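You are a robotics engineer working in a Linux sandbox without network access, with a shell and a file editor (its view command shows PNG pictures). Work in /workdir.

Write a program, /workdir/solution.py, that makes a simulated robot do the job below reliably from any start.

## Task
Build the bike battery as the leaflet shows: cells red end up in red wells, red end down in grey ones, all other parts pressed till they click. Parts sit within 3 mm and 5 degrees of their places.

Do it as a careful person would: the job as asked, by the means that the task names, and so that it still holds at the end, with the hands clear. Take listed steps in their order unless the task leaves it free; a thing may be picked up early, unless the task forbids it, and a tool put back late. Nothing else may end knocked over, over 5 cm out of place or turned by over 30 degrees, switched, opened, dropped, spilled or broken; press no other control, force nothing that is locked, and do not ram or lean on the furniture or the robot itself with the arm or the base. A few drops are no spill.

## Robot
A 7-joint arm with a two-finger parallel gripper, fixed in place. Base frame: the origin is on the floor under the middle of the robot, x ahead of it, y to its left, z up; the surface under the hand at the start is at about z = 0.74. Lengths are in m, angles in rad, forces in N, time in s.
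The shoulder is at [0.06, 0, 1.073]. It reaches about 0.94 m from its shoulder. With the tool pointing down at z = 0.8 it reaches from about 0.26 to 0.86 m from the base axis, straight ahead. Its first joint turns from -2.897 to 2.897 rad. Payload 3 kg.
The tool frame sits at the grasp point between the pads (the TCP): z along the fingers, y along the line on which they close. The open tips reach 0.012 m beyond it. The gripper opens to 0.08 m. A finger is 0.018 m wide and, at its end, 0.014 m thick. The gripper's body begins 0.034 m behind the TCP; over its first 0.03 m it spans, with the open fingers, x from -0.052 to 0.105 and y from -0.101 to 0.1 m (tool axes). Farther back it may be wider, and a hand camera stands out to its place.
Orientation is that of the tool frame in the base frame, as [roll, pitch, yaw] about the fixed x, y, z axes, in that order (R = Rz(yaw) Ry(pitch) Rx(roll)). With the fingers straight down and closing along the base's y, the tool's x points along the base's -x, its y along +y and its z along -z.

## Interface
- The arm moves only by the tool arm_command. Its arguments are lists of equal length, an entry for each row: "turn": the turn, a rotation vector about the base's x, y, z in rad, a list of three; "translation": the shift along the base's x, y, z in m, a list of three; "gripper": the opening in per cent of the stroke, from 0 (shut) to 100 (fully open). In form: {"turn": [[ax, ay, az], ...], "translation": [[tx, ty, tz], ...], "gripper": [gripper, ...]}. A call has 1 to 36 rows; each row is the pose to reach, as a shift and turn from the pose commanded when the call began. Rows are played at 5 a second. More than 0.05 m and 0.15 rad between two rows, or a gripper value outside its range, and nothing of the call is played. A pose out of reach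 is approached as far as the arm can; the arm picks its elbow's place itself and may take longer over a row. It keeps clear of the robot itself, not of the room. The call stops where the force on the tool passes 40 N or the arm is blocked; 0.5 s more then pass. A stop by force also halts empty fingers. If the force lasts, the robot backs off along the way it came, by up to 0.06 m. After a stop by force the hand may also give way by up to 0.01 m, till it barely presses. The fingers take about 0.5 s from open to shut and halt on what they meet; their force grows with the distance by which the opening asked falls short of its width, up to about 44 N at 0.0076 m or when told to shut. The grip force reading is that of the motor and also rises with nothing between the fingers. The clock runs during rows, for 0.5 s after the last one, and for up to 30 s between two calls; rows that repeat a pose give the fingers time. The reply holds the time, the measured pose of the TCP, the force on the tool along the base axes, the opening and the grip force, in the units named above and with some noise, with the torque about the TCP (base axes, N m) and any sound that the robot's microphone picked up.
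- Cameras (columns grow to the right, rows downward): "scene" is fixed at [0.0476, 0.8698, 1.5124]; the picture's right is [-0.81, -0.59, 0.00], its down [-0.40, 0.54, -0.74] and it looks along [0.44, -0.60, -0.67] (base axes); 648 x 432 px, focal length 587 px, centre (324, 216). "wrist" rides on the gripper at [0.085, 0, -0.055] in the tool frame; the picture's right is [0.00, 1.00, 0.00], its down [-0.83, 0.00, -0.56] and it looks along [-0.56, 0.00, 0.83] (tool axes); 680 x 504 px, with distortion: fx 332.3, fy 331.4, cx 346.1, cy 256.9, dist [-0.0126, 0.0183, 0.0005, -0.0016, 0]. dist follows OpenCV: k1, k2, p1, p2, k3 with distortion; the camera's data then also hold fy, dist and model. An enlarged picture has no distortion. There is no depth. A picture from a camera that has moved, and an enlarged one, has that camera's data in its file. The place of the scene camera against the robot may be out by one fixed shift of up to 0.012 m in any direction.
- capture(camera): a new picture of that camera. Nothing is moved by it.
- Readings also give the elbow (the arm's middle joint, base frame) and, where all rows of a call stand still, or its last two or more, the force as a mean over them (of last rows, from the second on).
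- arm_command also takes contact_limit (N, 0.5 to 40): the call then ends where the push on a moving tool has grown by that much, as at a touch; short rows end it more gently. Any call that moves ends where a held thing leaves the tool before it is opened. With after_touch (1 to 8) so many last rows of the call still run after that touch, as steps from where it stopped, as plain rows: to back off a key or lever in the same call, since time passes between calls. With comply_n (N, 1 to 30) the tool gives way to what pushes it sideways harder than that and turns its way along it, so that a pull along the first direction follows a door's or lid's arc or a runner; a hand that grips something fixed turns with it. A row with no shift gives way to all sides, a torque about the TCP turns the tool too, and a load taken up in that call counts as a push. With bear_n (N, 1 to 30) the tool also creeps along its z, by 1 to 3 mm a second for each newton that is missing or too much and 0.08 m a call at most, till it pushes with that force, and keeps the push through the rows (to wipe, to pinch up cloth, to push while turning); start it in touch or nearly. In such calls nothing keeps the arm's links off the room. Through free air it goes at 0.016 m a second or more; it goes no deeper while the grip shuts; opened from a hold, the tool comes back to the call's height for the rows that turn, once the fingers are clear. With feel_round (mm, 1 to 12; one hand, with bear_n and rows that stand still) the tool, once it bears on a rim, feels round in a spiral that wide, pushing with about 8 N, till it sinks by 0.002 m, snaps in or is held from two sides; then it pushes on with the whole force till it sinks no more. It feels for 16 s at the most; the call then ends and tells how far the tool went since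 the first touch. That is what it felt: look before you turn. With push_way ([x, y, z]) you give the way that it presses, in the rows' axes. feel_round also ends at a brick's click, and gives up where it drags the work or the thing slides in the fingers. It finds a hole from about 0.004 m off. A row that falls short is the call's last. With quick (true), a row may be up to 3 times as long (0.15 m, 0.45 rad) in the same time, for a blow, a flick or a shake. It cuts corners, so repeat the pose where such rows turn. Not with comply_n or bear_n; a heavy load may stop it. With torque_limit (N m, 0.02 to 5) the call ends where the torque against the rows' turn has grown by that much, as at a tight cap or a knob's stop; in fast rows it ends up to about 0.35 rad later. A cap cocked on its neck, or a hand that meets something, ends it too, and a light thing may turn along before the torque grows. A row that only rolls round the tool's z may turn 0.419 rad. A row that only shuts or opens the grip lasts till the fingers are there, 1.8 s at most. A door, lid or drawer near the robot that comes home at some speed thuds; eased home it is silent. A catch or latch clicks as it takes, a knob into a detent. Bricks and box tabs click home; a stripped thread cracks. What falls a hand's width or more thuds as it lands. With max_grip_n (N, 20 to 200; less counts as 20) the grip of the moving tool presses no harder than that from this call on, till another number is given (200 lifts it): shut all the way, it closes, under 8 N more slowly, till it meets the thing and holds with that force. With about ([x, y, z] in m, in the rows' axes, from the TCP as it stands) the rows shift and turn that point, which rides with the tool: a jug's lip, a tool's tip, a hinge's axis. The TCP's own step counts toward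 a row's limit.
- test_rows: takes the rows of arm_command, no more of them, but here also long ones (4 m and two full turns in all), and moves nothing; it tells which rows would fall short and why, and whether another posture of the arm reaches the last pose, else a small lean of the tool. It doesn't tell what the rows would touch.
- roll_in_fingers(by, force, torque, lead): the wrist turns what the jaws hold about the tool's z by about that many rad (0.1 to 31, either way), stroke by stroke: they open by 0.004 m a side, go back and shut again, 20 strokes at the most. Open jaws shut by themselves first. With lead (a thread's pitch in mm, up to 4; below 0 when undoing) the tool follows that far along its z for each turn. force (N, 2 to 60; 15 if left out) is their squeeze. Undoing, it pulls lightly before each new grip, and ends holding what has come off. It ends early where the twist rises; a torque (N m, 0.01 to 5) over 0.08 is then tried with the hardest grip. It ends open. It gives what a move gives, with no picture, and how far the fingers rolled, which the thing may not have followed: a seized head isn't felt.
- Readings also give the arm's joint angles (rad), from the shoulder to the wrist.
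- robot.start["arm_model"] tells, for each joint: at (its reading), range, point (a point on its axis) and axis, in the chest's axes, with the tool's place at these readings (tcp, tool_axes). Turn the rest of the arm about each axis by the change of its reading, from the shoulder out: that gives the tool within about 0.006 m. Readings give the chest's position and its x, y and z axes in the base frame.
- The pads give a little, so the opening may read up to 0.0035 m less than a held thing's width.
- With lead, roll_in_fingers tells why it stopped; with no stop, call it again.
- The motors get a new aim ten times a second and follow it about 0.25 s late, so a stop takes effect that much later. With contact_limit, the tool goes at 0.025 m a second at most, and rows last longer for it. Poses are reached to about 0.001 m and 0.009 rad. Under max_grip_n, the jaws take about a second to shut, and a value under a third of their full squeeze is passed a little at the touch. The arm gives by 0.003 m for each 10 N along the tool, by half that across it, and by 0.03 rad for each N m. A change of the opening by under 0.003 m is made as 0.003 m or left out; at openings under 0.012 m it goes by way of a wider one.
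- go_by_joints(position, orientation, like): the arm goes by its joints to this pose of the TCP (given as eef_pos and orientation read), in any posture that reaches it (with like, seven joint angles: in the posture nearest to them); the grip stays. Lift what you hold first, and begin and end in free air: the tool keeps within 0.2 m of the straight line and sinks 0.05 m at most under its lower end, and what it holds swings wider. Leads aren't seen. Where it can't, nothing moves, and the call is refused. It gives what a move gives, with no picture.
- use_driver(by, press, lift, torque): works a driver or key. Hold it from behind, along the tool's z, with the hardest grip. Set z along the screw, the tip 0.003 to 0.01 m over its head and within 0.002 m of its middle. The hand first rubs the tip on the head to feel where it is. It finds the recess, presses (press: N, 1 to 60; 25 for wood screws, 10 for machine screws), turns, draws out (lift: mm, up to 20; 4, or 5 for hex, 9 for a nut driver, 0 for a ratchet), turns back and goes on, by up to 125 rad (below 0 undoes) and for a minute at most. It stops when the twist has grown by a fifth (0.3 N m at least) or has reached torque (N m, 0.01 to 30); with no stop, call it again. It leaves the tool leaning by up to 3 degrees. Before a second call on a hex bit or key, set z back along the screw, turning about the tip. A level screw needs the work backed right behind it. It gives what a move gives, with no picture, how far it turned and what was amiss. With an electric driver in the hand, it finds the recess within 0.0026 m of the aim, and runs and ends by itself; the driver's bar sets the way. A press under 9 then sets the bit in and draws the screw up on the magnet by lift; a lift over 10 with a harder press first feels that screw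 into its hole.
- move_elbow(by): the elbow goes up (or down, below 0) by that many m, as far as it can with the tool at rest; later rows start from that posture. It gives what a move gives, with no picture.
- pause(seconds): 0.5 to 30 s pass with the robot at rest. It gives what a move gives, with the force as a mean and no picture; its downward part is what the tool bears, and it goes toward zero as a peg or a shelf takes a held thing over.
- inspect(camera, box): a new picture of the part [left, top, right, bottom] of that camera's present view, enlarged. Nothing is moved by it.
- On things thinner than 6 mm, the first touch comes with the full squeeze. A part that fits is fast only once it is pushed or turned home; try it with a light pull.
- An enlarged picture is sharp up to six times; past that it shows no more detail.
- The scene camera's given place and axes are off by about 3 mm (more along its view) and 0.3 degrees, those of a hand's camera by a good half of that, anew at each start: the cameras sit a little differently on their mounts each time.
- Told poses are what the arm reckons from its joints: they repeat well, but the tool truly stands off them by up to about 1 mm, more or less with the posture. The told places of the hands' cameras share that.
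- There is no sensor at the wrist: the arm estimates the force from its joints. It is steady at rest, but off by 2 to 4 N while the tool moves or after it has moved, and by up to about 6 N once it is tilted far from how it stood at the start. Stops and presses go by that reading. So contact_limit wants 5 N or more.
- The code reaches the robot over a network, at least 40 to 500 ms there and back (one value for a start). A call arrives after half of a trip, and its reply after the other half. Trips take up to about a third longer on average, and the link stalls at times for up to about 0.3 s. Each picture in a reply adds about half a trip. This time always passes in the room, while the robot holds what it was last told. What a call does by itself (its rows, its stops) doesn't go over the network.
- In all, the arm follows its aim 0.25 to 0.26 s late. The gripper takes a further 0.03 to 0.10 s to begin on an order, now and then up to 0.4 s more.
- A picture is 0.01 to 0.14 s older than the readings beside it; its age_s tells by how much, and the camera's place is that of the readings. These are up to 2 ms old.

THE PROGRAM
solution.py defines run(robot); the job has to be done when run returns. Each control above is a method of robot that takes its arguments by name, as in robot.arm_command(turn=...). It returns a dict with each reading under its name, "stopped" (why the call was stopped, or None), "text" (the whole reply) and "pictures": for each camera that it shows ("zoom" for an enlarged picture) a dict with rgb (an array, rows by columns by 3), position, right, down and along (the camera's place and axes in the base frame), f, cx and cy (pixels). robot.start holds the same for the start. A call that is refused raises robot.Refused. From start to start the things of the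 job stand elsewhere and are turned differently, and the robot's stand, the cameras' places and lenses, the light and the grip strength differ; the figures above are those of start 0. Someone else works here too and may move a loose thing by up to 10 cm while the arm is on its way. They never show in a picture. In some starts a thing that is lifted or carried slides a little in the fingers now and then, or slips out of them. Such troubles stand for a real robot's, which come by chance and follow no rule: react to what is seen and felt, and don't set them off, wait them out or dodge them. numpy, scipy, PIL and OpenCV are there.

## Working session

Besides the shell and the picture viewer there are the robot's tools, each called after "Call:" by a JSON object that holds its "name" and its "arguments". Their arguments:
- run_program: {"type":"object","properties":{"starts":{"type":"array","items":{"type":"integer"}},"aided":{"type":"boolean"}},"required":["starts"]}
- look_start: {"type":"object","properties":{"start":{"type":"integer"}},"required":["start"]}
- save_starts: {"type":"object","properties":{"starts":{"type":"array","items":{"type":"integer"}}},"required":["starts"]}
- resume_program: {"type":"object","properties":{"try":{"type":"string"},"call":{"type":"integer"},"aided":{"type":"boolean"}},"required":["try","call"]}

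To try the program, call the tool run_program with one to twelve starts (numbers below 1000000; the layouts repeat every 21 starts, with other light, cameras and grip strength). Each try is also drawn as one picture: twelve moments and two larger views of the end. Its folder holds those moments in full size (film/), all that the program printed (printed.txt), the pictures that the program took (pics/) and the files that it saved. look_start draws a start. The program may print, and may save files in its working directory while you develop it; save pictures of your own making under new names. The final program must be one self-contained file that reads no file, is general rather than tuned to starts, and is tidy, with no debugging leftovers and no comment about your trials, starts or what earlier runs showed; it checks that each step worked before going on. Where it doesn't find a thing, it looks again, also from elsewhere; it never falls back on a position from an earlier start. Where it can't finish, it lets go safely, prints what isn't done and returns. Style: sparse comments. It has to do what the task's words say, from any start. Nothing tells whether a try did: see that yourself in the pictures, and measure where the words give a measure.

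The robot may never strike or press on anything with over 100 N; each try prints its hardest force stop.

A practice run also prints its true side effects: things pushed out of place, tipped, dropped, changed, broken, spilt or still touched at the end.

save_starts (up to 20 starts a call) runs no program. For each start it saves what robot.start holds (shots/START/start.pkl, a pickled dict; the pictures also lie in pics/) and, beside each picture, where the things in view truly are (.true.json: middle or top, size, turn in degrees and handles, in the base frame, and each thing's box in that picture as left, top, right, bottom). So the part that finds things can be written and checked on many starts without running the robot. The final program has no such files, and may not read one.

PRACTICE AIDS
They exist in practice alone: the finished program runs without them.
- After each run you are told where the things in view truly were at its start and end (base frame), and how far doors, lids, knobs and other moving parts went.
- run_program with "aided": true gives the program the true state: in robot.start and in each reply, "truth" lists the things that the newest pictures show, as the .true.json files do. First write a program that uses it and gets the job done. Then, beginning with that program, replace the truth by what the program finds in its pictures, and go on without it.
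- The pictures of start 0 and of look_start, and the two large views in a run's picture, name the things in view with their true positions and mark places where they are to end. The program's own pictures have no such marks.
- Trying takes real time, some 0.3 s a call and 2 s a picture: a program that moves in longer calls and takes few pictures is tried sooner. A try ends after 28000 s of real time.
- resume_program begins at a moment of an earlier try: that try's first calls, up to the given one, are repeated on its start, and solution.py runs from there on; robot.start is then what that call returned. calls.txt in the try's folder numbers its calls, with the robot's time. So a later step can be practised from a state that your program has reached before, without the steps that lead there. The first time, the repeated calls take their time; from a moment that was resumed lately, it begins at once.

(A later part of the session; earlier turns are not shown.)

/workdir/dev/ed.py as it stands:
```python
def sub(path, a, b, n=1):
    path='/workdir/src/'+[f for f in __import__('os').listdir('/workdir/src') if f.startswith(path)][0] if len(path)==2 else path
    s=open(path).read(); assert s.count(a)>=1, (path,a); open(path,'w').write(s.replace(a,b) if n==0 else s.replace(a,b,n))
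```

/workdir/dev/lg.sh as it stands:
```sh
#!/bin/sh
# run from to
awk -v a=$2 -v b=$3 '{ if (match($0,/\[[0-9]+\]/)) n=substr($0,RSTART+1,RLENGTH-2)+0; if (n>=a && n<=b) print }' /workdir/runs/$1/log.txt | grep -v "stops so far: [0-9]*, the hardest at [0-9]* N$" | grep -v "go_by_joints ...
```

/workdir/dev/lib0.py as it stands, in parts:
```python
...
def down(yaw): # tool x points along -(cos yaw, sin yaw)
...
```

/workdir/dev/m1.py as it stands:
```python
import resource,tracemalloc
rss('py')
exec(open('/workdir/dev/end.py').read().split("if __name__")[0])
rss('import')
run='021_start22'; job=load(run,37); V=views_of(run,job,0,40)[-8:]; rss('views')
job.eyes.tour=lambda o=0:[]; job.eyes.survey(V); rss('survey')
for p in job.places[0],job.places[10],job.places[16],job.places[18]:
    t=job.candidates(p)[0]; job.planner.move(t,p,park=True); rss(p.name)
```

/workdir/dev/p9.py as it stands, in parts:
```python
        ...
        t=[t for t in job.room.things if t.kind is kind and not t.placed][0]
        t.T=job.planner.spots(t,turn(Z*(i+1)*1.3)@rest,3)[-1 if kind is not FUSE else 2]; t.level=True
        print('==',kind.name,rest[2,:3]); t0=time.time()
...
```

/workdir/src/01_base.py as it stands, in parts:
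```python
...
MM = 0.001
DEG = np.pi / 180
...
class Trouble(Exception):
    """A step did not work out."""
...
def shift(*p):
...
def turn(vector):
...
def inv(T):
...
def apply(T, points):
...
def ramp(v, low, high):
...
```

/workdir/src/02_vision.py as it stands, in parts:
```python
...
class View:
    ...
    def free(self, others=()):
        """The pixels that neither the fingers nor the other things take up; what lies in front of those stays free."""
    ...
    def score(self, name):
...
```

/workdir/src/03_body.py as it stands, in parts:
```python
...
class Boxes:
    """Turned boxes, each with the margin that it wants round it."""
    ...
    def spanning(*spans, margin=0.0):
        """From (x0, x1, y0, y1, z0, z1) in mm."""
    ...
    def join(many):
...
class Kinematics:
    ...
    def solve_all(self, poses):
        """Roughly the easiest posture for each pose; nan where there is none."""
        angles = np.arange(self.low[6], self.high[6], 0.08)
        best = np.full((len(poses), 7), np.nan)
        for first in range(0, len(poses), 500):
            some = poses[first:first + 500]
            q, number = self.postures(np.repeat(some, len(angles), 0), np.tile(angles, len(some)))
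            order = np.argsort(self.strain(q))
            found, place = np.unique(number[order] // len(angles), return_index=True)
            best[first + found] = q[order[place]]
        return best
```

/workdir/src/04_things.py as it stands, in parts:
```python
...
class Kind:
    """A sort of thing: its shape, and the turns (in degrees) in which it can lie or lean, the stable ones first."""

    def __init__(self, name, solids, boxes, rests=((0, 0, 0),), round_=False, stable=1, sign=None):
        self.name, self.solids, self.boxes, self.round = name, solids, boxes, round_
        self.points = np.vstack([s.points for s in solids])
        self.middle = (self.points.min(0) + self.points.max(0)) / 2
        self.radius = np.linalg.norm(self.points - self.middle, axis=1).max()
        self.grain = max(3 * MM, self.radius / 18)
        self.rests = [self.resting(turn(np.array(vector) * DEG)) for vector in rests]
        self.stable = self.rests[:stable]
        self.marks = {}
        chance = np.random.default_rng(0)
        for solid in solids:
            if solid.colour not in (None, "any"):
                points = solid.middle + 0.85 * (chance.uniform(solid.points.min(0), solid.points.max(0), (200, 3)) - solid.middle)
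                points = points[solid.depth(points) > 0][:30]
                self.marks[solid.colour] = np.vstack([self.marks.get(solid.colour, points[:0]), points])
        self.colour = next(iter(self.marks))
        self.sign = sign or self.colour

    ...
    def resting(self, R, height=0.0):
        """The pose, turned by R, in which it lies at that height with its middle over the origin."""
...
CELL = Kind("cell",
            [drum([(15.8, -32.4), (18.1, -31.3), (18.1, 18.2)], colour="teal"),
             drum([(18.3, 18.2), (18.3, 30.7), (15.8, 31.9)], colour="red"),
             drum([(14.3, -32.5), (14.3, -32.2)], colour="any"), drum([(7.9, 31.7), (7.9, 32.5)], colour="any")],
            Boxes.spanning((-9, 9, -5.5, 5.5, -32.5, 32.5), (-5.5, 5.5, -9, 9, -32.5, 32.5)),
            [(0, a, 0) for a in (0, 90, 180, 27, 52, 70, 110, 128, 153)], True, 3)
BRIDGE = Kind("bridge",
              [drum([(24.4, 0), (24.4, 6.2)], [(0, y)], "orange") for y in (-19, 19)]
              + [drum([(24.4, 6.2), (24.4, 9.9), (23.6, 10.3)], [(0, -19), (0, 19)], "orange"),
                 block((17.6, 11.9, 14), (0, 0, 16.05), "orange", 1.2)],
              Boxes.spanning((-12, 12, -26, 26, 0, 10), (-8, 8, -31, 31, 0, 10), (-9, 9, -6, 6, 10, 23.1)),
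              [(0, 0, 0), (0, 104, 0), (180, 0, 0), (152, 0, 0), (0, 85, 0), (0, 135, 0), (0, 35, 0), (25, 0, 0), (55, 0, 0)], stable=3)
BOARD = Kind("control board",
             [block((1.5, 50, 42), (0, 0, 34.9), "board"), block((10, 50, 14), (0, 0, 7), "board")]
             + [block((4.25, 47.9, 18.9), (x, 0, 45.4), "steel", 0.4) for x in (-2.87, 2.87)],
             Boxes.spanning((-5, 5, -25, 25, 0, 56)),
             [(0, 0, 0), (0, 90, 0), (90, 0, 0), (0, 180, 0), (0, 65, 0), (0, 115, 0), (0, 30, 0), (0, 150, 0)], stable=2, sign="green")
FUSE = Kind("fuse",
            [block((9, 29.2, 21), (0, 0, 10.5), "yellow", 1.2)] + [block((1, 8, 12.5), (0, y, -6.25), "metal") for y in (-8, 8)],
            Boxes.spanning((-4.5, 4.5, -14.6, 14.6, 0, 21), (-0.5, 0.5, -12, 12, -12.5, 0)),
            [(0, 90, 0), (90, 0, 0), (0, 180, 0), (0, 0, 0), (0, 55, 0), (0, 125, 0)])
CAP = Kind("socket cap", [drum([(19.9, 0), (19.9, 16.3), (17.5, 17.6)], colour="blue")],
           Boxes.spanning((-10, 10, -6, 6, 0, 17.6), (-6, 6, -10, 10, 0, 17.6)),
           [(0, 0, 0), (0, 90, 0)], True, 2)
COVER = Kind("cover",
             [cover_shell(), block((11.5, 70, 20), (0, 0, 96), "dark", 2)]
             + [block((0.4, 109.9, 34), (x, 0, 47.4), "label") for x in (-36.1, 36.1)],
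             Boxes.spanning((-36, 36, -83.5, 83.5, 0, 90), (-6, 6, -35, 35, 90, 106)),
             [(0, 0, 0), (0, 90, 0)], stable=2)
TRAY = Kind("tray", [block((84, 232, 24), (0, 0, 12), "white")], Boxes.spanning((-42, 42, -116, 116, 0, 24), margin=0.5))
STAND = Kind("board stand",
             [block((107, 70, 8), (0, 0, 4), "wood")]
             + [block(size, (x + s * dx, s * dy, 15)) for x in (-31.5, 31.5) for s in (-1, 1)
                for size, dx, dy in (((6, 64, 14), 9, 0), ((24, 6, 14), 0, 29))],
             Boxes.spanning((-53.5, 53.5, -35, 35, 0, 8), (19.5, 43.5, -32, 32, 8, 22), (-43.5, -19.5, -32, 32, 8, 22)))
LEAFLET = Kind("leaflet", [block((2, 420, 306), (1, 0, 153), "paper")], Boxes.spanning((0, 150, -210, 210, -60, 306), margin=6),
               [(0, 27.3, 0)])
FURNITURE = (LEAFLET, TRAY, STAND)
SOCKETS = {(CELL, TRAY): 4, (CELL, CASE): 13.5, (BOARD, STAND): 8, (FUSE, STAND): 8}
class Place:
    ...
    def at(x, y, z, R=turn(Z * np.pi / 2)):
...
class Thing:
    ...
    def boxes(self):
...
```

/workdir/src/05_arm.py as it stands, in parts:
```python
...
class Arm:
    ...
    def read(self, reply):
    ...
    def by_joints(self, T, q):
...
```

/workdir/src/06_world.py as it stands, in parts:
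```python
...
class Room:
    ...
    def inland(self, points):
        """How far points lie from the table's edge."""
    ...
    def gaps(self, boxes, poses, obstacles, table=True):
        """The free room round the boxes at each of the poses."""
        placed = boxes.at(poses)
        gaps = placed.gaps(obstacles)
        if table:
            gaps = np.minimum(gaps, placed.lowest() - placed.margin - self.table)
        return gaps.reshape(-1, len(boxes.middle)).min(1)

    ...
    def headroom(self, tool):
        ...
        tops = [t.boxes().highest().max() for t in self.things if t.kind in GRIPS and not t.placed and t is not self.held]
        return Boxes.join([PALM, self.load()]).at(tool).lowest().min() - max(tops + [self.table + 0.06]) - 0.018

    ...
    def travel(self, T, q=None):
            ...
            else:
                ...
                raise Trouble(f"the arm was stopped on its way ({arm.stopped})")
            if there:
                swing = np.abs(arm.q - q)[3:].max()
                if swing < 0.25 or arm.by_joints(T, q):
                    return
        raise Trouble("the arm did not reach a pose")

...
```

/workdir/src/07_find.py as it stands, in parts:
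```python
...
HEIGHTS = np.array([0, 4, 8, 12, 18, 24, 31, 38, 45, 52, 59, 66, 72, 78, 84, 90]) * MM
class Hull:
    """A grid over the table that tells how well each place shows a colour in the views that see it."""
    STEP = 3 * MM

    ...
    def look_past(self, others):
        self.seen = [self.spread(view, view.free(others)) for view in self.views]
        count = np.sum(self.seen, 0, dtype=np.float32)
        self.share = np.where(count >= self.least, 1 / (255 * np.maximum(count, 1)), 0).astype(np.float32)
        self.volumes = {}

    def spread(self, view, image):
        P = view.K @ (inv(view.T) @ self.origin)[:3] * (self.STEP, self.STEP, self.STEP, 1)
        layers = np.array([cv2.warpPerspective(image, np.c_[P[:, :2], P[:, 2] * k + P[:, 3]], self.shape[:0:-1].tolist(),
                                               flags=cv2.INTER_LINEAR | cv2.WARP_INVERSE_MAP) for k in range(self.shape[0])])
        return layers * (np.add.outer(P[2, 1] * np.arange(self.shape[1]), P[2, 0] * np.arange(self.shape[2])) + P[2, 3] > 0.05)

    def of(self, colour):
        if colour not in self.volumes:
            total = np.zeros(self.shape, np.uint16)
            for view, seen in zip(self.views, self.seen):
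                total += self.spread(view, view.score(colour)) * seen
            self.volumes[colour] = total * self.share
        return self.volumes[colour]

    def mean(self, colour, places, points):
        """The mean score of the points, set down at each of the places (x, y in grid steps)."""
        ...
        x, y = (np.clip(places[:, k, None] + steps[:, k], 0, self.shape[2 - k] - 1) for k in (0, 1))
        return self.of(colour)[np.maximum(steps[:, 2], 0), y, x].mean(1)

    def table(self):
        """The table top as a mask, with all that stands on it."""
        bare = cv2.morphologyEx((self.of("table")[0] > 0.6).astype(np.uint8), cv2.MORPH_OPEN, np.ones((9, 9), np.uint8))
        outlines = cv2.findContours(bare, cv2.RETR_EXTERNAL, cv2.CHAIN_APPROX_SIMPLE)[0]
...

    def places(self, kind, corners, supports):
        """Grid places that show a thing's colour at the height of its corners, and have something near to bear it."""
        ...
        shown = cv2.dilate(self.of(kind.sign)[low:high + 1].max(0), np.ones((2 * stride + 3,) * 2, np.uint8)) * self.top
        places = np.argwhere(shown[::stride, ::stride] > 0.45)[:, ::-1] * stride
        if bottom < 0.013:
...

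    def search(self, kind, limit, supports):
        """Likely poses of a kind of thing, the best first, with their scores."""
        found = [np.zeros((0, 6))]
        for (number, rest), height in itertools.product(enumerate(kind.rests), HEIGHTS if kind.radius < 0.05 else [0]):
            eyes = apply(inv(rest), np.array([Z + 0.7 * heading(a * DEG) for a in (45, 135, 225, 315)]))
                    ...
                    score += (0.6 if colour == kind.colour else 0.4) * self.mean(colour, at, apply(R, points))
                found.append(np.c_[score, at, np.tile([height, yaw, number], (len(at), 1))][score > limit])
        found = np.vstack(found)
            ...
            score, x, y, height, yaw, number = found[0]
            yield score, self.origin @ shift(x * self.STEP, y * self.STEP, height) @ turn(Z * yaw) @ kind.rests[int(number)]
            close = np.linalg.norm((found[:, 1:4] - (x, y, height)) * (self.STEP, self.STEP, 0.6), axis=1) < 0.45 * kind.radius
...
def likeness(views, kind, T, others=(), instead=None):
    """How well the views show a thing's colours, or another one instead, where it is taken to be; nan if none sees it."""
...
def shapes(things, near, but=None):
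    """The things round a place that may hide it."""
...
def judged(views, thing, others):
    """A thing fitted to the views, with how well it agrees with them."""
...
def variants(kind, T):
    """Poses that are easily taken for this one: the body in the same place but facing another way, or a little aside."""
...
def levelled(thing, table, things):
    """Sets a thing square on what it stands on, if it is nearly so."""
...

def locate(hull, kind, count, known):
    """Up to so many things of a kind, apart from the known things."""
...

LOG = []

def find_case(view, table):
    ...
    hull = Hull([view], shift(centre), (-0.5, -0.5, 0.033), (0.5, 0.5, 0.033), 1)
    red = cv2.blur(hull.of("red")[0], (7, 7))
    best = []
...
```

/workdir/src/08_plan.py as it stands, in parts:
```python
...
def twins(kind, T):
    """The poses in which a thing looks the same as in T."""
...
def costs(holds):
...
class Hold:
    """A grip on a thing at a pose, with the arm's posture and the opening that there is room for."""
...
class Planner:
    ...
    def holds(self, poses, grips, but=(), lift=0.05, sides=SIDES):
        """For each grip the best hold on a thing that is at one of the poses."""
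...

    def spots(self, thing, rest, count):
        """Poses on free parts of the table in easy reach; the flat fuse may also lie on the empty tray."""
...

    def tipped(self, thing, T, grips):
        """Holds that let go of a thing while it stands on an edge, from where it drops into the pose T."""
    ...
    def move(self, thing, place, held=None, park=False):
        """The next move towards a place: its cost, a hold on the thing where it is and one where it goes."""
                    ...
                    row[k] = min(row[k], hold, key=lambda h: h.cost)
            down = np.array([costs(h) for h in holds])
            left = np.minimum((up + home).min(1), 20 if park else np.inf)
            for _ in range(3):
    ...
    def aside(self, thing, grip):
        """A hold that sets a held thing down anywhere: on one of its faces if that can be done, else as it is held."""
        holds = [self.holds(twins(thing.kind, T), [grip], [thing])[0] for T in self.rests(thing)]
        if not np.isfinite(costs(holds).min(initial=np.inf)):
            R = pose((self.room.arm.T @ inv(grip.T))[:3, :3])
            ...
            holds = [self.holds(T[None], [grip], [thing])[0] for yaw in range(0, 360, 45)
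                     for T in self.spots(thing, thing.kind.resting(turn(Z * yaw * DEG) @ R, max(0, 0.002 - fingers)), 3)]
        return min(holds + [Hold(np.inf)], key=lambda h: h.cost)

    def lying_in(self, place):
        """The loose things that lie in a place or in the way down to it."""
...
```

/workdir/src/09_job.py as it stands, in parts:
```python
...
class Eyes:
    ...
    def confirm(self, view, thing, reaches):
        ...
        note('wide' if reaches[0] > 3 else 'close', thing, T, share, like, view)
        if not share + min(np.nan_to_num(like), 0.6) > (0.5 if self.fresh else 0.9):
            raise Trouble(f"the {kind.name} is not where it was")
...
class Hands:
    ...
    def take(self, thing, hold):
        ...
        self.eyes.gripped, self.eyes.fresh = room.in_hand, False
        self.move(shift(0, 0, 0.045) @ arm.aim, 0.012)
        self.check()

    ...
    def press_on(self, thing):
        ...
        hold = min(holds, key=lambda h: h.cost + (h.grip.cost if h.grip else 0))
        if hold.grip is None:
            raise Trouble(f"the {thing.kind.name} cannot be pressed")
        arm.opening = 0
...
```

```bash
cd /workdir && export OMP_NUM_THREADS=1 OPENBLAS_NUM_THREADS=1; cat > /tmp/e.py <<'E'
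exec(open('/workdir/dev/ed.py').read())
sub('07','''tells how well each place shows a colour in the views that see it."""''','''tells how well each place shows a colour (0 to 255) in the views that see it."""''')
sub('07','''        self.seen = [self.spread(view, view.free(others)) for view in self.views]
        count = np.sum(self.seen, 0, dtype=np.float32)
        self.share = np.where(count >= self.least, 1 / (255 * np.maximum(count, 1)), 0).astype(np.float32)
        self.volumes = {}

    def spread(self, view, image):
        P = view.K @ (inv(view.T) @ self.origin)[:3] * (self.STEP, self.STEP, self.STEP, 1)
        layers = np.array([cv2.warpPerspective(image, np.c_[P[:, :2], P[:, 2] * k + P[:, 3]], self.shape[:0:-1].tolist(),
                                               flags=cv2.INTER_LINEAR | cv2.WARP_INVERSE_MAP) for k in range(self.shape[0])])
        return layers * (np.add.outer(P[2, 1] * np.arange(self.shape[1]), P[2, 0] * np.arange(self.shape[2])) + P[2, 3] > 0.05)

    def of(self, colour):
        if colour not in self.volumes:
            total = np.zeros(self.shape, np.uint16)
            for view, seen in zip(self.views, self.seen):
                total += self.spread(view, view.score(colour)) * seen
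            self.volumes[colour] = total * self.share
        return self.volumes[colour]
''','''        self.free = [view.free(others) for view in self.views]
        self.count = self.total(self.free)
        self.count[self.count < self.least] = np.iinfo(np.uint16).max
        self.volumes = {}

    def total(self, images):
        """The sum over the views of what their images hold at each place."""
        total = np.zeros(self.shape, np.uint16)
        for view, image in zip(self.views, images):
            P = view.K @ (inv(view.T) @ self.origin)[:3] * (self.STEP, self.STEP, self.STEP, 1)
            ahead = np.add.outer(P[2, 1] * np.arange(self.shape[1]), P[2, 0] * np.arange(self.shape[2])) + P[2, 3] > 0.05
            for k, layer in enumerate(total):
                layer += ahead * cv2.warpPerspective(image, np.c_[P[:, :2], P[:, 2] * k + P[:, 3]], layer.shape[::-1],
                                                     flags=cv2.INTER_LINEAR | cv2.WARP_INVERSE_MAP)
        return total

    def of(self, colour):
        if colour not in self.volumes:
            total = self.total(view.score(colour) * free for view, free in zip(self.views, self.free))
            self.volumes[colour] = np.minimum(total // self.count, 255).astype(np.uint8)
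        return self.volumes[colour]
''')
sub('07','y, x].mean(1)','y, x].mean(1) / 255')
sub('07','self.of("table")[0] > 0.6','self.of("table")[0] > 153')
sub('07','shown[::stride, ::stride] > 0.45','shown[::stride, ::stride] > 115')
sub('07','cv2.blur(hull.of("red")[0], (7, 7))','cv2.blur(hull.of("red")[0] / np.float32(255), (7, 7))')
E
python /tmp/e.py; time python dev/m1.py; ls runs/021_start26/film | head -20
```

```text
py 12 MB now; peak 12
import 86 MB now; peak 86
views 125 MB now; peak 124
survey 224 MB now; peak 223
a cell, red end up 258 MB now; peak 333
a bridge 261 MB now; peak 333
the fuse 244 MB now; peak 333
the cover 244 MB now; peak 333
00_0s.png
01_38s.png
02_90s.png
03_136s.png
04_195s.png
05_302s.png
06_414s.png
07_637s.png
08_749s.png
09_906s.png
10_1181s.png
11_1338s.png
real	1m37.843s
user	1m36.704s
sys	0m0.837s
```

View /workdir/runs/021_start26/film.png

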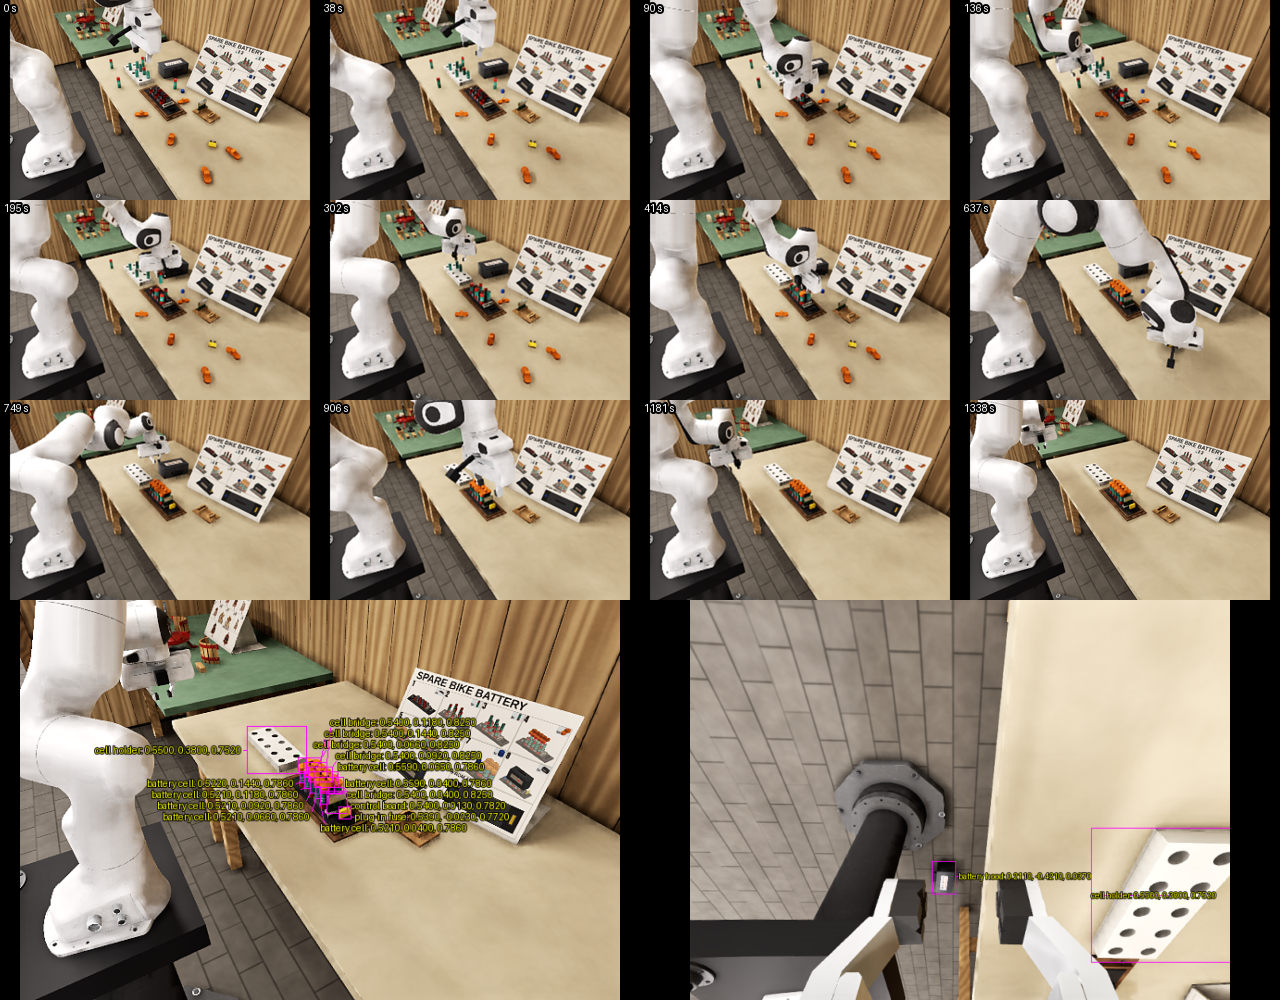

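```bash
cd /workdir && grep -n -B9 -A3 "was not gripped" runs/021_start16/log.txt | cut -c1-220; grep -n -B6 -A4 "hardest at 48" runs/021_start16/log.txt | head -24 | cut -c1-260; for s in 16 17 22 23 28; do echo "== $s"; grep -E "PLAN (the|again)|Setback" runs/021_start$s/log.txt | cut -c1-130; done
```

```text
266-    [363] arm_command {} at [ 183.81 -397.04   51.35] F [0.4 0.2 0.5] w 28.1 | stops so far: 1, the hardest at 48 N
267-    [364] arm_command {'contact_limit': 9} at [ 184.01 -396.94   23.35] F [-1.3 -0.1 -0.1] w 28.1 | stops so far: 1, the hardest at 48 N
268-  [364] down [ 0.17 -0.68  0.15 -0.02 -0.03 -0.04]
269-    [365] arm_command {} at [ 184.51 -396.24   23.45] F [-0.7  0.4  0.7] w 28.1 | stops so far: 1, the hardest at 48 N
270-    [366] arm_command {} at [ 183.91 -395.94   23.45] F [-0.4  0.   0.8] w 28.1 | stops so far: 1, the hardest at 48 N
271-    [367] arm_command {} at [ 183.91 -395.84   23.25] F [-0.4 -0.1  0.9] w 0.0 | stops so far: 1, the hardest at 48 N
272-  [367] grip 0.0 32.6
273-    [368] arm_command {} at [ 183.91 -395.84   23.25] F [-0.4 -0.1  0.8] w 28.1 | stops so far: 1, the hardest at 48 N
274-    [369] arm_command {} at [ 183.61 -396.64   67.45] F [ 0.6  0.7 -0.3] w 28.1 | stops so far: 1, the hardest at 48 N
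275:Setback: the bridge was not gripped.
276-    [370] arm_command {} at [ 183.31 -396.34  132.55] F [-0.6  2.  -1.4] w 28.1 | stops so far: 1, the hardest at 48 N
277-    [371] arm_command {} at [-118.21  399.99  360.65] F [-0.1 -0.7  0.5] w 80.1 | stops so far: 1, the hardest at 48 N
278-    [373] arm_command {} at [-119.1   139.99  360.55] F [-0.2  1.3  1. ] w 80.1 | stops so far: 1, the hardest at 48 N
119-    [248] go_by_joints {} at [-138.54  -77.09  104.15] F [-1.   1.8  0.7] w 28.1 | 
120-  [249] wide bridge moved [-0.01  0.59 -0.02  0.    0.    0.03] share 0.99 like 0.99
121-  [251] close bridge moved [ 0.17 -0.06  0.01  0.    0.   -0.11] share 1.00 like 0.99
122-  [253] down [ 0.25 -0.26  0.33  0.13 -0.04  0.22]
123-  [256] grip 11.1 42.1
124-  [258] hand moved [ 0.2   0.05  0.17 -0.03  0.11  0.03] share 1.00 like 0.97
125:    [260] go_by_joints {} at [-14.61 -45.42 103.55] F [-2.8  0.5  4.7] w 11.2 | stops so far: 1, the hardest at 48 N stopped: the force on the tool passed its limit at 48 N (the readings are from after the stop); the commanded pose is now the measured one
126:    [261] go_by_joints {} at [-14.71 -45.52 115.95] F [-1.2  0.6  0.1] w 11.2 | stops so far: 1, the hardest at 48 N
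127:    [262] go_by_joints {} at [  0.39 -50.84 123.45] F [-0.7  1.7  0.6] w 11.2 | stops so far: 1, the hardest at 48 N
128:    [263] go_by_joints {} at [  0.49 -50.94 123.45] F [-0.5  1.8  0.4] w 11.2 | stops so far: 1, the hardest at 48 N
129-  [264] hand moved [ 0.46  0.24 -0.23 -0.09  0.24  0.02] share 1.00 like 0.96
130-  [265] case [-0.42 -0.22 -0.04  0.    0.   -0.04] share 0.53
131:    [266] arm_command {} at [  0.39 -50.64 108.95] F [-1.   0.5  0.8] w 11.2 | stops so far: 1, the hardest at 48 N
132:    [267] arm_command {} at [  0.29 -50.64 109.05] F [-1.2  0.5  1. ] w 11.2 | stops so far: 1, the hardest at 48 N
133:    [268] arm_command {} at [ -0.81 -50.24 109.25] F [-1.6  1.   1.5] w 11.2 | stops so far: 1, the hardest at 48 N
134:    [269] arm_command {'contact_limit': 7} at [ -0.11 -49.94  98.85] F [-1.4  1.5  1.8] w 11.2 | stops so far: 1, the hardest at 48 N stopped in row 5: touch row's line, as far along as the tool got
135-  [269] touch [0.18 0.48 1.06 0.04 0.08 0.14] [-1.4  1.5  1.8]
136:    [270] arm_command {} at [ -0.31 -50.14  98.75] F [-1.3  2.4  5.2] w 11.2 | stops so far: 1, the hardest at 48 N
137-  [270] press [-0.2 -0.2 -0.1] [-1.45  2.38  5.26] 0
138:    [271] arm_command {} at [ -0.01 -49.84  98.65] F [-3.   2.2 10.9] w 11.2 | stops so far: 1, the hardest at 48 N
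139-  [271] press [ 0.1  0.1 -0.2] [-3.15  1.28 10.52] 0
140:    [272] arm_command {} at [  0.09 -49.84  98.65] F [-3.9  1.8 15.3] w 11.2 | stops so far: 1, the hardest at 48 N
141-  [272] press [ 0.2  0.1 -0.2] [-3.96  1.78 15.38] 0
142:    [273] arm_command {} at [  0.19 -49.54  98.45] F [-4.4  0.  22.3] w 11.2 | stops so far: 1, the hardest at 48 N
== 16
Setback: the bridge was not gripped.
[415] t=788 PLAN the control board 2.3 w50 t0o8>t0o8 home=True from [ 108.18 -214.76    8.  ]
[442] t=841 PLAN the fuse 7.6 w34 t23o8>t23o8 home=False from [110.88  99.34   4.5 ]
[459] t=890 PLAN the fuse 1.8 w29 t23o8>t67o8 home=True from [-133.81  359.64    4.5 ]
Setback: the fuse slipped out of the fingers.
[489] t=957 PLAN the fuse 1.8 w29 t23o8>t67o8 home=True from [-130.52  364.96    4.5 ]
[516] t=1031 PLAN the socket cap 1.2 w20 t23o8>t23o8 home=True from [ 212.89 -254.13    0.  ]
[542] t=1083 PLAN the cover 10.7 w3 t35o8>t35o8 home=False from [178.86 -24.15  36.3 ]
[561] t=1133 PLAN the cover 5.5 w70 t30o5>t60o5 home=False from [  -3.35 -563.55   36.3 ]
[580] t=1193 PLAN the cover 1.1 w12 t15o8>t15o8 home=True from [ -82.54 -361.88    0.  ]
== 17
[122] t=205 PLAN the cover 6.0 w70 t15o5>t75o5 home=False from [201.02 322.74  36.3 ]
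Setback: the arm was stopped on its way (stopped in row 6: the held thing left the tool; the commanded pose is now the measured on
Setback: the arm was stopped on its way (stopped in row 16: the held thing left the tool; the commanded pose is now the measured o
[457] t=843 PLAN again 5.1 w12 t28o8>t28o8 home=False from [ -34.74 -311.27    6.47]
[493] t=934 PLAN the control board 2.3 w50 t0o8>t0o8 home=True from [ 145.84 -206.91    8.  ]
[517] t=974 PLAN the fuse 7.8 w29 t22o8>t22o8 home=False from [ -25.   -483.48    4.5 ]
[535] t=1028 PLAN the fuse 1.8 w29 t23o8>t67o8 home=True from [  20.65 -414.15    4.5 ]
[570] t=1087 PLAN the socket cap 1.3 w20 t23o8>t23o8 home=True from [ -85.54 -134.16    0.  ]
[583] t=1117 PLAN again 0.1 w20 t23o8>t23o8 home=True from [ 0. 91. 13.]
[600] t=1155 PLAN the cover 0.0 w12 t0o8>t0o8 home=True from [ -58.5  -562.28    0.  ]
== 22
[372] t=566 PLAN the control board 2.3 w50 t0o8>t0o8 home=True from [  42.3  -267.88    8.  ]
[394] t=597 PLAN the fuse 1.9 w29 t23o8>t67o8 home=True from [ 184.28 -456.84    4.5 ]
[424] t=643 PLAN the socket cap 1.2 w20 t23o8>t23o8 home=True from [ 249.46 -344.13    0.  ]
[451] t=690 PLAN the cover 9.7 w3 t35o8>t35o8 home=False from [154.23 367.67  36.3 ]
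[472] t=753 PLAN the cover 4.4 w70 t45o5>t45o5 home=False from [ -77.46 -563.79   36.3 ]
[490] t=800 PLAN the cover 0.0 w12 t0o8>t0o8 home=True from [ -57.01 -537.44    0.  ]
== 23
[379] t=659 PLAN the control board 2.3 w50 t0o8>t0o8 home=True from [ 162.57 -147.8     8.  ]
[400] t=692 PLAN the fuse 2.9 w29 t15o8>t75o8 home=True from [  36.46 -228.47    4.5 ]
[426] t=752 PLAN the socket cap 1.3 w20 t23o8>t23o8 home=True from [122.65 108.17   0.  ]
[454] t=810 PLAN the cover 5.4 w70 t15o5>t75o5 home=False from [193.05 275.1   36.3 ]
[475] t=878 PLAN the cover 0.0 w12 t0o8>t0o8 home=True from [  -6.99 -392.21    0.  ]
== 28
Setback: the arm was stopped on its way (stopped in row 7: the held thing left the tool; the commanded pose is now the measured on
[389] t=631 PLAN again 2.2 w12 t58o8>t58o8 home=True from [ 0.  52.  73.2]
[406] t=664 PLAN the control board 2.3 w50 t0o8>t0o8 home=True from [  -3.09 -200.68    8.  ]
[428] t=702 PLAN the fuse 3.8 w29 t30o8>t60o8 home=True from [  46.92 -522.08    4.5 ]
[455] t=745 PLAN the cover 4.9 w70 t15o5>t75o5 home=False from [189.52 115.63  36.3 ]
[472] t=804 PLAN the socket cap 1.2 w20 t23o8>t23o8 home=True from [ 147.22 -130.23    0.  ]
[499] t=847 PLAN the cover 0.0 w12 t0o8>t0o8 home=True from [-131.65 -487.68    0.  ]
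```

```bash
cd /workdir && dev/lg.sh 021_start16 352 400 | head -24; python dev/show.py 3 021.16:360,362 2>&1 | tail -3; cat dev/rec.py | head -30
```

```text
  [352] press [ 0.4 -0.1 -0.2] [-1.26  0.59 13.28] 0
  [353] press [ 0.2  0.1 -1. ] [-3.97  0.12 18.36] 1
  [354] seated [ 0.21  0.02  0.04 -0.12  0.05  0.01] [-0.8  1.3  0. ]
[356] t=634 PLAN a bridge 0.0 w12 t0o8>t0o8 home=True from [ 183.87 -396.77    0.  ]
  [360] wide bridge moved [-0.3   0.04 -0.01  0.    0.   -0.04] share 0.91 like 0.99
  [362] close bridge moved [ 0.27  0.46 -0.19  0.    0.   -0.02] share 0.97 like 0.92
  [364] down [ 0.17 -0.68  0.15 -0.02 -0.03 -0.04]
  [367] grip 0.0 32.6
Setback: the bridge was not gripped.
[387] t=700 PLAN a bridge 0.0 w12 t0o8>t0o8 home=True from [ 147.78 -337.94    0.  ]
  [391] wide bridge moved [-0.05  0.33 -0.05  0.    0.    0.3 ] share 0.99 like 1.00
  [393] close bridge moved [-0.16 -0.34 -0.08  0.    0.   -0.04] share 1.00 like 0.87
  [395] down [ 0.3   0.15  0.08  0.04  0.08 -0.23]
  [396] grip 11.1 42.2
  [398] hand moved [-0.23  0.08 -0.24  0.09  0.04 -0.13] share 0.86 like 0.83
import glob,sys,pickle,time
for f in sorted(glob.glob('/workdir/src/0*.py')): exec(open(f).read())
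np.set_printoptions(precision=2, suppress=True, linewidth=220)
sys.path.insert(0,'/workdir/dev'); from tile import tile
KINDS={k.name:k for k in (CASE,CELL,BRIDGE,BOARD,FUSE,CAP,COVER,TRAY,STAND,LEAFLET)}
def d6(A,B): return np.r_[(A[:3,3]-B[:3,3])/MM, turn_of(A@inv(B))/DEG]
class NS: pass
def records(run,tags=None,kinds=None,ns=None):
    with open(f'/workdir/runs/{run}/fits.pkl','rb') as f:
        while True:
            try: r=pickle.load(f)
            except EOFError: return
            if tags and r['tag'] not in tags or kinds and r['things'][r['index']][0] not in kinds or ns and r['n'] not in ns: continue
            v=View.__new__(View); vars(v).update(r['view']); v.rgb=cv2.imdecode(v.png,1)/np.float32(255); v.scores={}; v.hidden=[(finger_solids(v.width),v.hand)]
            room=Room.__new__(Room); room.things=[]; room.table=r['table']; room.edges=r['edges']; room.in_hand=r['in_hand']; room.arm=None; room.walls=[]
            for n,x in r['things']:
                t=Thing(KINDS[n],None); vars(t).update(x); room.things.append(t)
            o=NS(); o.view=v; o.room=room; o.thing=room.things[r['index']]; room.held=o.thing if r['tag'] in('hand','case') else None
            o.eyes=Eyes(room); o.eyes.case=r['case']; o.eyes.gripped=r['gripped']; o.n=r['n']; o.tag=r['tag']; o.run=run
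            yield o
def draw(view,items,label='',gamma=0.8,scale=1):
    im=(view.rgb[...,::-1]**gamma*255).astype(np.uint8).copy()
    im=cv2.resize(im,None,fx=scale,fy=scale,interpolation=cv2.INTER_CUBIC)
    for solids,T,col in items:
        p,_,_=outline(view,solids,T,(),5)
        for u in view.project(apply(T,p)): cv2.circle(im,tuple(((u+0.5)*scale-0.5).round().astype(int)),1,col,-1)
    cv2.putText(im,label,(4,20),0,0.7,(255,0,255),2)
    return im
NOTES=[]
def note(*a): NOTES.append(a)
```

```bash
cd /workdir && export OMP_NUM_THREADS=1 OPENBLAS_NUM_THREADS=1; cat > /tmp/e.py <<'E'
exec(open('/workdir/dev/ed.py').read())
# posture change only along a checked route
sub('06','''            if there:
                swing = np.abs(arm.q - q)[3:].max()
                if swing < 0.25 or arm.by_joints(T, q):
                    return
''','''            if there and (attempt or np.abs(arm.q - q)[3:].max() < 0.25):
                return
''')
sub('06','max(tops + [self.table + 0.06])','max(tops + [self.table + 0.025])')
sub('06','''        placed = boxes.at(poses)
        gaps = placed.gaps(obstacles)
''','''        if len(poses) > 300:
            return np.concatenate([self.gaps(boxes, poses[k:k + 300], obstacles, table) for k in range(0, len(poses), 300)])
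        placed = boxes.at(poses)
        gaps = placed.gaps(obstacles)
''')
sub('03','range(0, len(poses), 500)','range(0, len(poses), 200)'); sub('03','first + 500','first + 200')
# rests as (pitch, roll)
sub('04','''and the turns (in degrees) in which it can lie or lean, the stable ones first."""''','''and the (pitch, roll) in degrees at which it can lie or lean, the stable ones first."""''')
sub('04','rests=((0, 0, 0),)','rests=((0, 0),)')
sub('04','[self.resting(turn(np.array(vector) * DEG)) for vector in rests]','[self.resting(turn(X * pitch * DEG) @ turn(Y * roll * DEG)) for pitch, roll in rests]')
sub('04','[(0, a, 0) for a in','[(0, a) for a in')
sub('04','[(0, 0, 0), (0, 104, 0), (180, 0, 0), (152, 0, 0), (0, 85, 0), (0, 135, 0), (0, 35, 0), (25, 0, 0), (55, 0, 0)]','[(0, 0), (0, 104), (180, 0), (152, 0), (0, 85), (0, 135), (0, 35), (25, 0), (55, 0), (30, 100)]')
sub('04','[(0, 0, 0), (0, 90, 0), (90, 0, 0), (0, 180, 0), (0, 65, 0), (0, 115, 0), (0, 30, 0), (0, 150, 0)]','[(0, 0), (0, 90), (90, 0), (0, 180), (0, 65), (0, 115), (0, 30), (0, 150), (30, 90), (60, 90)]')
sub('04','[(0, 90, 0), (90, 0, 0), (0, 180, 0), (0, 0, 0), (0, 55, 0), (0, 125, 0)]','[(0, 90), (90, 0), (0, 180), (0, 0), (0, 55), (0, 125), (35, 90)]')
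sub('04','[(0, 0, 0), (0, 90, 0)], True, 2)','[(0, 0), (0, 90), (0, 45)], True, 2)')
sub('04','[(0, 0, 0), (0, 90, 0)], stable=2)','[(0, 0), (0, 90), (0, 22), (0, 45), (0, 68), (0, 112), (0, 150), (18, 0), (40, 0), (90, 0), (15, 90), (35, 90)], stable=2)')
sub('04','[(0, 27.3, 0)])','[(0, 27.3)])')
# search
sub('07','HEIGHTS if kind.radius < 0.05 else [0])','HEIGHTS if kind.radius < 0.05 else [0, 0.024] if kind is COVER else [0])')
sub('07','''    def places(self, kind, corners, supports):''','''    def over_table(self, point):
        x, y = np.round(apply(inv(self.origin), point)[:2] / self.STEP).astype(int)
        return 0 <= y < self.shape[1] and 0 <= x < self.shape[2] and self.top[max(y - 4, 0):y + 5, max(x - 4, 0):x + 5].any()

    def places(self, kind, corners, supports):''')
s=open('/workdir/src/07_find.py').read()
a=s.index('def locate('); b=s.index('LOG = []')
s=s[:a]+'''def seats(hull, kind, known):
    """Poses in which a single part may sit in a socket: the board in its stand, or any of them loose in its own place."""
    found = [max((t.T @ shift(x * MM, 0, 8 * MM) for x in (-31.5, 31.5)), key=lambda T: np.nan_to_num(likeness(hull.views, kind, T)))
             for t in known if kind is BOARD and t.kind is STAND]
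    if kind not in (CELL, BRIDGE) and any(t.placed for t in known):
        found += [shift(0, 0, up) @ p.T for p in places(known[0].T) if p.kind is kind for up in np.linspace(MM, p.entry + 2 * MM, 4)]
    return found


def locate(hull, kind, count, known):
    """Up to so many things of a kind, apart from the known things."""
    def settled(T):
        return levelled(Thing(kind, T), hull.origin[2, 3], known)

    def best_of(poses):
        return max((judged(hull.views, settled(T), others) for T in poses), key=lambda r: r[0], default=(0, None))

    supports = Boxes.join(t.boxes() for t in known if t.kind is not LEAFLET)
    guesses = [(np.inf, T) for T in seats(hull, kind, known)] + list(itertools.islice(hull.search(kind, 0.3, supports), 60 * count + 160))
    body = COVER_ROOF if kind is COVER else kind.boxes
    found = []
    for _ in range(count + 9):
        things = known + [thing for _, thing in found]
        obstacles = Boxes.join(t.boxes() for t in things if (kind, t.kind) not in SOCKETS)
        guesses = [(score, T) for score, T in guesses if score == np.inf or body.at(T).gaps(obstacles).min() > -0.004 - kind.grain]
        if not guesses or sum(merit > 0.5 for merit, _ in found) >= count:
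            break
        middle = apply(guesses[0][1], kind.middle)
        near = [np.linalg.norm(apply(T, kind.middle) - middle) < 0.5 * kind.radius for _, T in guesses]
        top = max((score for (score, _), n in zip(guesses, near) if n and score < np.inf), default=0)
        rivals = [T for (score, T), n in zip(guesses, near) if n and score >= top - 0.16][:10]
        guesses = [g for g, n in zip(guesses, near) if not n]
        others = shapes(things, middle)
        merit, T = best_of(rivals)
        for _ in range(2):
            better = best_of(variants(kind, T))
            if better[0] < merit + 0.02:
                break
            merit, T = better
        middle = apply(T, kind.middle)
        if (merit > (0.33 if kind is COVER else 0.2) and (kind is LEAFLET or hull.over_table(middle))
                and all(np.linalg.norm(middle - t.middle()) > 0.009 for _, t in found)
                and likeness(hull.views, kind, T, others, kind.sign) > 0.004):
            found.append((merit, settled(T)))
        LOG.append((kind.name, top, len(rivals), merit, T))
    return [thing for _, thing in sorted(found, key=lambda f: -f[0])[:count]]


'''+s[b:]
open('/workdir/src/07_find.py','w').write(s)
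sub('04','''TRAY = Kind(''','''COVER_ROOF = Boxes.spanning((-36, 36, -83.5, 83.5, 75, 90))
TRAY = Kind(''')
# spots
s=open('/workdir/src/08_plan.py').read()
a=s.index('    def spots('); b=s.index('    def tipped(')
s=s[:a]+'''    def spots(self, thing, rest):
        """Poses on free parts of the table: two in easy reach and one nearby. The flat fuse may also lie on the empty tray."""
        room, kind = self.room, thing.kind
        poses = np.array([shift(p) for p in room.surface]) @ rest
        free = kind.boxes.at(poses).gaps(room.obstacles([thing]), 0.11).reshape(len(poses), -1).min(1)
        inside = room.inland(room.surface[:, None] + apply(rest, kind.points[::7]) * (1, 1, 0)).min(1)
        reach = np.linalg.norm((room.surface - self.kin.shoulder)[:, :2], axis=1)
        merit = free + 1.6 * np.minimum(inside, 0.05) + 0.4 * np.minimum(inside, 0.18) - 0.6 * np.maximum(np.abs(reach - 0.55) - 0.09, 0)
        merit[(free < 0.012) | (inside < 0.015)] = -np.inf
        found = []
        for pull, room_round in ((0.25, 0.06), (0.03, 0.15), (0.03, 0)):
            if np.isfinite(merit.max()):
                best = (merit - pull * np.linalg.norm(room.surface - thing.middle(), axis=1)).argmax()
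                found.append(poses[best])
                merit[np.linalg.norm(room.surface - room.surface[best], axis=1) < room_round] = -np.inf
        if kind is FUSE:
            found += [shift(apply(t.T, np.array([0, y, 0.024]))) @ rest for t in room.things if t.kind is TRAY for y in (-0.07, 0.07)]
        return found

    def rests(self, thing):
        """Poses in which the thing can be laid down."""
        kind = thing.kind
        return [T for rest in kind.stable for yaw in range(0, 360 if abs(rest[2, 2]) < 0.99 else 30 if kind.round else 180, 30)
                for T in self.spots(thing, turn(Z * yaw * DEG) @ rest)]

    def risk(self, thing, T):
        """The cost of carrying a thing to a pose: by the way's length, and by how near the table's edge that is."""
        way = np.linalg.norm(apply(T, thing.kind.middle) - thing.middle())
        return 2 * way + 2 * ramp(self.room.inland(apply(T, thing.kind.points)).min(), 0.18, 0.02)

'''+s[b:]
open('/workdir/src/08_plan.py','w').write(s)
sub('08','''            down = np.array([costs(h) for h in holds])
''','''            down = np.array([costs(h) + self.risk(thing, T) for h, T in zip(holds, rests)])
''')
sub('08','''        holds = [self.holds(twins(thing.kind, T), [grip], [thing])[0] for T in self.rests(thing)]
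''','''        holds = [self.holds(twins(thing.kind, T), [grip], [thing])[0] for T in self.rests(thing)]
''')
sub('08','max(0, 0.002 - fingers)), 3)]','max(0, 0.002 - fingers)))]')
sub('08','''        return min(holds + [Hold(np.inf)], key=lambda h: h.cost)

    def lying_in''','''        return min((h for h in holds if h.grip), key=lambda h: h.cost + self.risk(thing, h.T), default=None)

    def lying_in''')
sub('08','''else as it is held."""''','''else as it is held; or None."""''')
sub('09','''            if hold.grip is None:
                raise Trouble(f"there is no room''','''            if hold is None:
                raise Trouble(f"there is no room''')
sub('09','''        self.move(shift(0, 0, 0.045) @ arm.aim, 0.012)
''','''        clear = (up for up in (0.045, 0.07, 0.1) if thing.kind.boxes.at(shift(0, 0, up) @ hold.T).gaps(room.obstacles()).min() > -2 * MM)
        self.move(shift(0, 0, next(clear, 0.045)) @ arm.aim, 0.012)
''')
sub('09','''        if not share + min(np.nan_to_num(like), 0.6) > (0.5 if self.fresh else 0.9):''','''        if not share + min(np.nan_to_num(like), 0.4 if self.fresh else 0.6) > (0.5 if self.fresh else 0.9):''')
sub('/workdir/dev/p9.py','@rest,3)','@rest)')
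E
python /tmp/e.py; (python dev/m1.py > /tmp/a.txt 2>&1 &  python dev/d3.py 0 3 6 8 11 13 > /tmp/b.txt 2>&1; wait); cat /tmp/a.txt /tmp/b.txt
```

```text
py 12 MB now; peak 12
import 86 MB now; peak 86
views 124 MB now; peak 124
survey 225 MB now; peak 225
a cell, red end up 225 MB now; peak 225
a bridge 226 MB now; peak 228
the fuse 226 MB now; peak 228
the cover 226 MB now; peak 228
0 | flet 0.77 | over 0.90 x | tray 0.31 | tand 0.67 | cell 0.59 e1.2 | idge 0.91 e1.0 | fuse 0.95 x |  cap 0.98 z | oard 0.53 e0.8 54s
3 | flet 0.78 | over 0.84>0.27 z | tray 0.43 | tand 0.66 | cell 0.53 e0.8 | idge 0.95 e1.0 | fuse 0.87 x |  cap 0.96 z | oard 0.57 e0.6 60s
6 | flet 0.68 | over 0.80>0.45 x | tray 0.31 | tand 0.64 | cell 0.57 e1.5 | idge 0.82 e1.7 | fuse 0.87 x |  cap 0.98 z | oard 0.44 e1.6 52s
8 | flet 0.80 | over 0.85 x | tray 0.43>0.11 | tand 0.50 | cell 0.53 e1.1 | idge 0.86 e1.1 | fuse 0.87 x |  cap 0.92 z | oard 0.41>0.19 e0.5 59s
11 | flet 0.63 | over 0.50 L1 x | tray 0.45 | tand 0.60 | cell 0.54 e1.1 | idge 0.74 e0.8 | fuse 0.88 x |  cap 0.96 z | oard 0.47>0.21 e0.6 51s
13 | flet 0.70 | over 0.84 x | tray 0.38>0.21 | tand 0.65 | cell 0.53>0.52 e1.1 | idge 0.80 e0.8 | fuse 0.81 x |  cap 0.95 z | oard 0.48 e1.1 45s
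```

```bash
cd /workdir && export OMP_NUM_THREADS=1 OPENBLAS_NUM_THREADS=1; cat > /tmp/e.py <<'E'
exec(open('/workdir/dev/ed.py').read())
sub('07','def search(self, kind, limit, supports):','def search(self, kind, rests, supports):')
sub('07','''        for (number, rest), height in itertools.product(enumerate(kind.rests), HEIGHTS if kind.radius < 0.05 else [0, 0.024] if kind is COVER else [0]):
''','''        heights = HEIGHTS if kind.radius < 0.05 else [0, 0.024] if kind is COVER and rests is kind.rests else [0]
        for (number, rest), height in itertools.product(enumerate(rests), heights):
''')
sub('07','[score > limit]','[score > 0.3]')
sub('07','@ kind.rests[int(number)]','@ rests[int(number)]')
sub('07','''def locate(hull, kind, count, known):
    """Up to so many things of a kind, apart from the known things."""
''','''def locate(hull, kind, count, known):
    """Up to so many things of a kind, apart from the known things. The bulky cover is first sought flat on the table."""
    found = sought(hull, kind, count, known, kind.stable) if kind is COVER else []
    if not any(merit > 0.7 for merit, _ in found):
        found += sought(hull, kind, count, known, kind.rests)
    return [thing for _, thing in sorted(found, key=lambda f: -f[0])[:count]]


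def sought(hull, kind, count, known, rests):
    """Things that the views bear out, each with its merit."""
''')
sub('07','hull.search(kind, 0.3, supports)','hull.search(kind, rests, supports)')
sub('07','sum(merit > 0.5 for merit, _ in found) >= count','sum(merit > (0.7 if kind is COVER else 0.5) for merit, _ in found) >= count')
sub('07','''merit, T))
    return [thing for _, thing in sorted(found, key=lambda f: -f[0])[:count]]
''','''merit, T))
    return found
''')
E
python /tmp/e.py; (python dev/d3.py 0 1 2 3 4 5 6 7 8 9 > /tmp/d3a.txt 2>&1 & python dev/d3.py 10 11 12 13 14 15 16 17 18 19 > /tmp/d3b.txt 2>&1; wait); cat /tmp/d3a.txt /tmp/d3b.txt | cut -d'|' -f1,3,6-
```

```text
0 | over 0.90 x | cell 0.59 e1.2 | idge 0.91 e1.0 | fuse 0.95 x |  cap 0.98 z | oard 0.53 e0.8 38s
1 | over 0.87 x | cell 0.60 e1.1 | idge 0.87 e1.3 | fuse 0.92 x |  cap 1.00 z | oard 0.43>0.12 e0.6 38s
2 | over 0.86 x | cell 0.50>0.17 e1.6 | idge 0.91 e2.1 | fuse 0.76 x |  cap 0.95 z | oard 0.45 e1.0 40s
3 | over 0.84 z | cell 0.53 e0.8 | idge 0.95 e1.0 | fuse 0.87 x |  cap 0.96 z | oard 0.57 e0.6 38s
4 | over 0.87 x | cell 0.56 e1.9 | idge 0.88 e1.0 | fuse 0.86 x |  cap 0.98 z | oard 0.54 e0.7 35s
5 | over 0.87 x | cell 0.58 e1.1 | idge 0.83 e1.1 | fuse 0.86 x |  cap 0.98 z | oard 0.52 e0.6 34s
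6 | over 0.80 x | cell 0.57 e1.5 | idge 0.82 e1.7 | fuse 0.87 x |  cap 0.98 z | oard 0.44 e1.6 35s
7 | over 0.87 x | cell 0.52 e1.4 | idge 0.94 e0.8 | fuse 0.82 x |  cap 0.97 z | oard 0.43 e0.5 33s
8 | over 0.85 x | cell 0.53 e1.1 | idge 0.86 e1.1 | fuse 0.87 x |  cap 0.92 z | oard 0.41>0.19 e0.5 47s
9 | over 0.82 x | cell 0.56 e0.9 | idge 0.88 e0.7 | fuse 0.90 x |  cap 0.98 z | oard 0.47 e0.8 42s
10 | over 0.86 x | cell 0.52 e0.8 | idge 0.93 e0.9 | fuse 0.94 x |  cap 0.93 z | oard 0.33>0.15 L1 e8.8 40s
11 | over 0.84 x | cell 0.54 e1.1 | idge 0.74 e0.8 | fuse 0.88 x |  cap 0.96 z | oard 0.47>0.21 e0.6 41s
12 | over 0.87 x | cell 0.57 e1.4 | idge 0.80 e1.2 | fuse 0.85 x |  cap 0.98 z | oard 0.46 e0.6 37s
13 | over 0.84 x | cell 0.53>0.52 e1.1 | idge 0.80 e0.8 | fuse 0.81 x |  cap 0.95 z | oard 0.48 e1.1 36s
14 | over 0.87 x | cell 0.56 e0.7 | idge 0.80 e1.2 | fuse 0.88 x |  cap 0.94 z | oard 0.39>0.16 e1.4 46s
15 | over 0.89 x | cell 0.59 e1.4 | idge 0.69 e1.1 | fuse 0.76 x |  cap 0.96 z | oard 0.50 e0.4 35s
16 | over 0.87 x | cell 0.60>0.59 e0.8 | idge 0.80 e0.6 | fuse 0.92 x |  cap 0.99 z | oard 0.44>0.16 e0.4 42s
17 | over 0.86 x | cell 0.59 L1 e2.1 | idge 0.91 e1.2 | fuse 0.71 x |  cap 0.97 z | oard 0.47 e1.0 35s
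18 | over 0.91 x | cell 0.49>0.42 e2.3 | idge 0.74 e1.7 | fuse 0.90 x |  cap 0.95 z | oard 0.43 e0.5 45s
19 | over 0.91 x | cell 0.56 e2.7 | idge 0.75 e1.6 | fuse 0.87 x |  cap 0.99 z | oard 0.56 e2.1 39s
```

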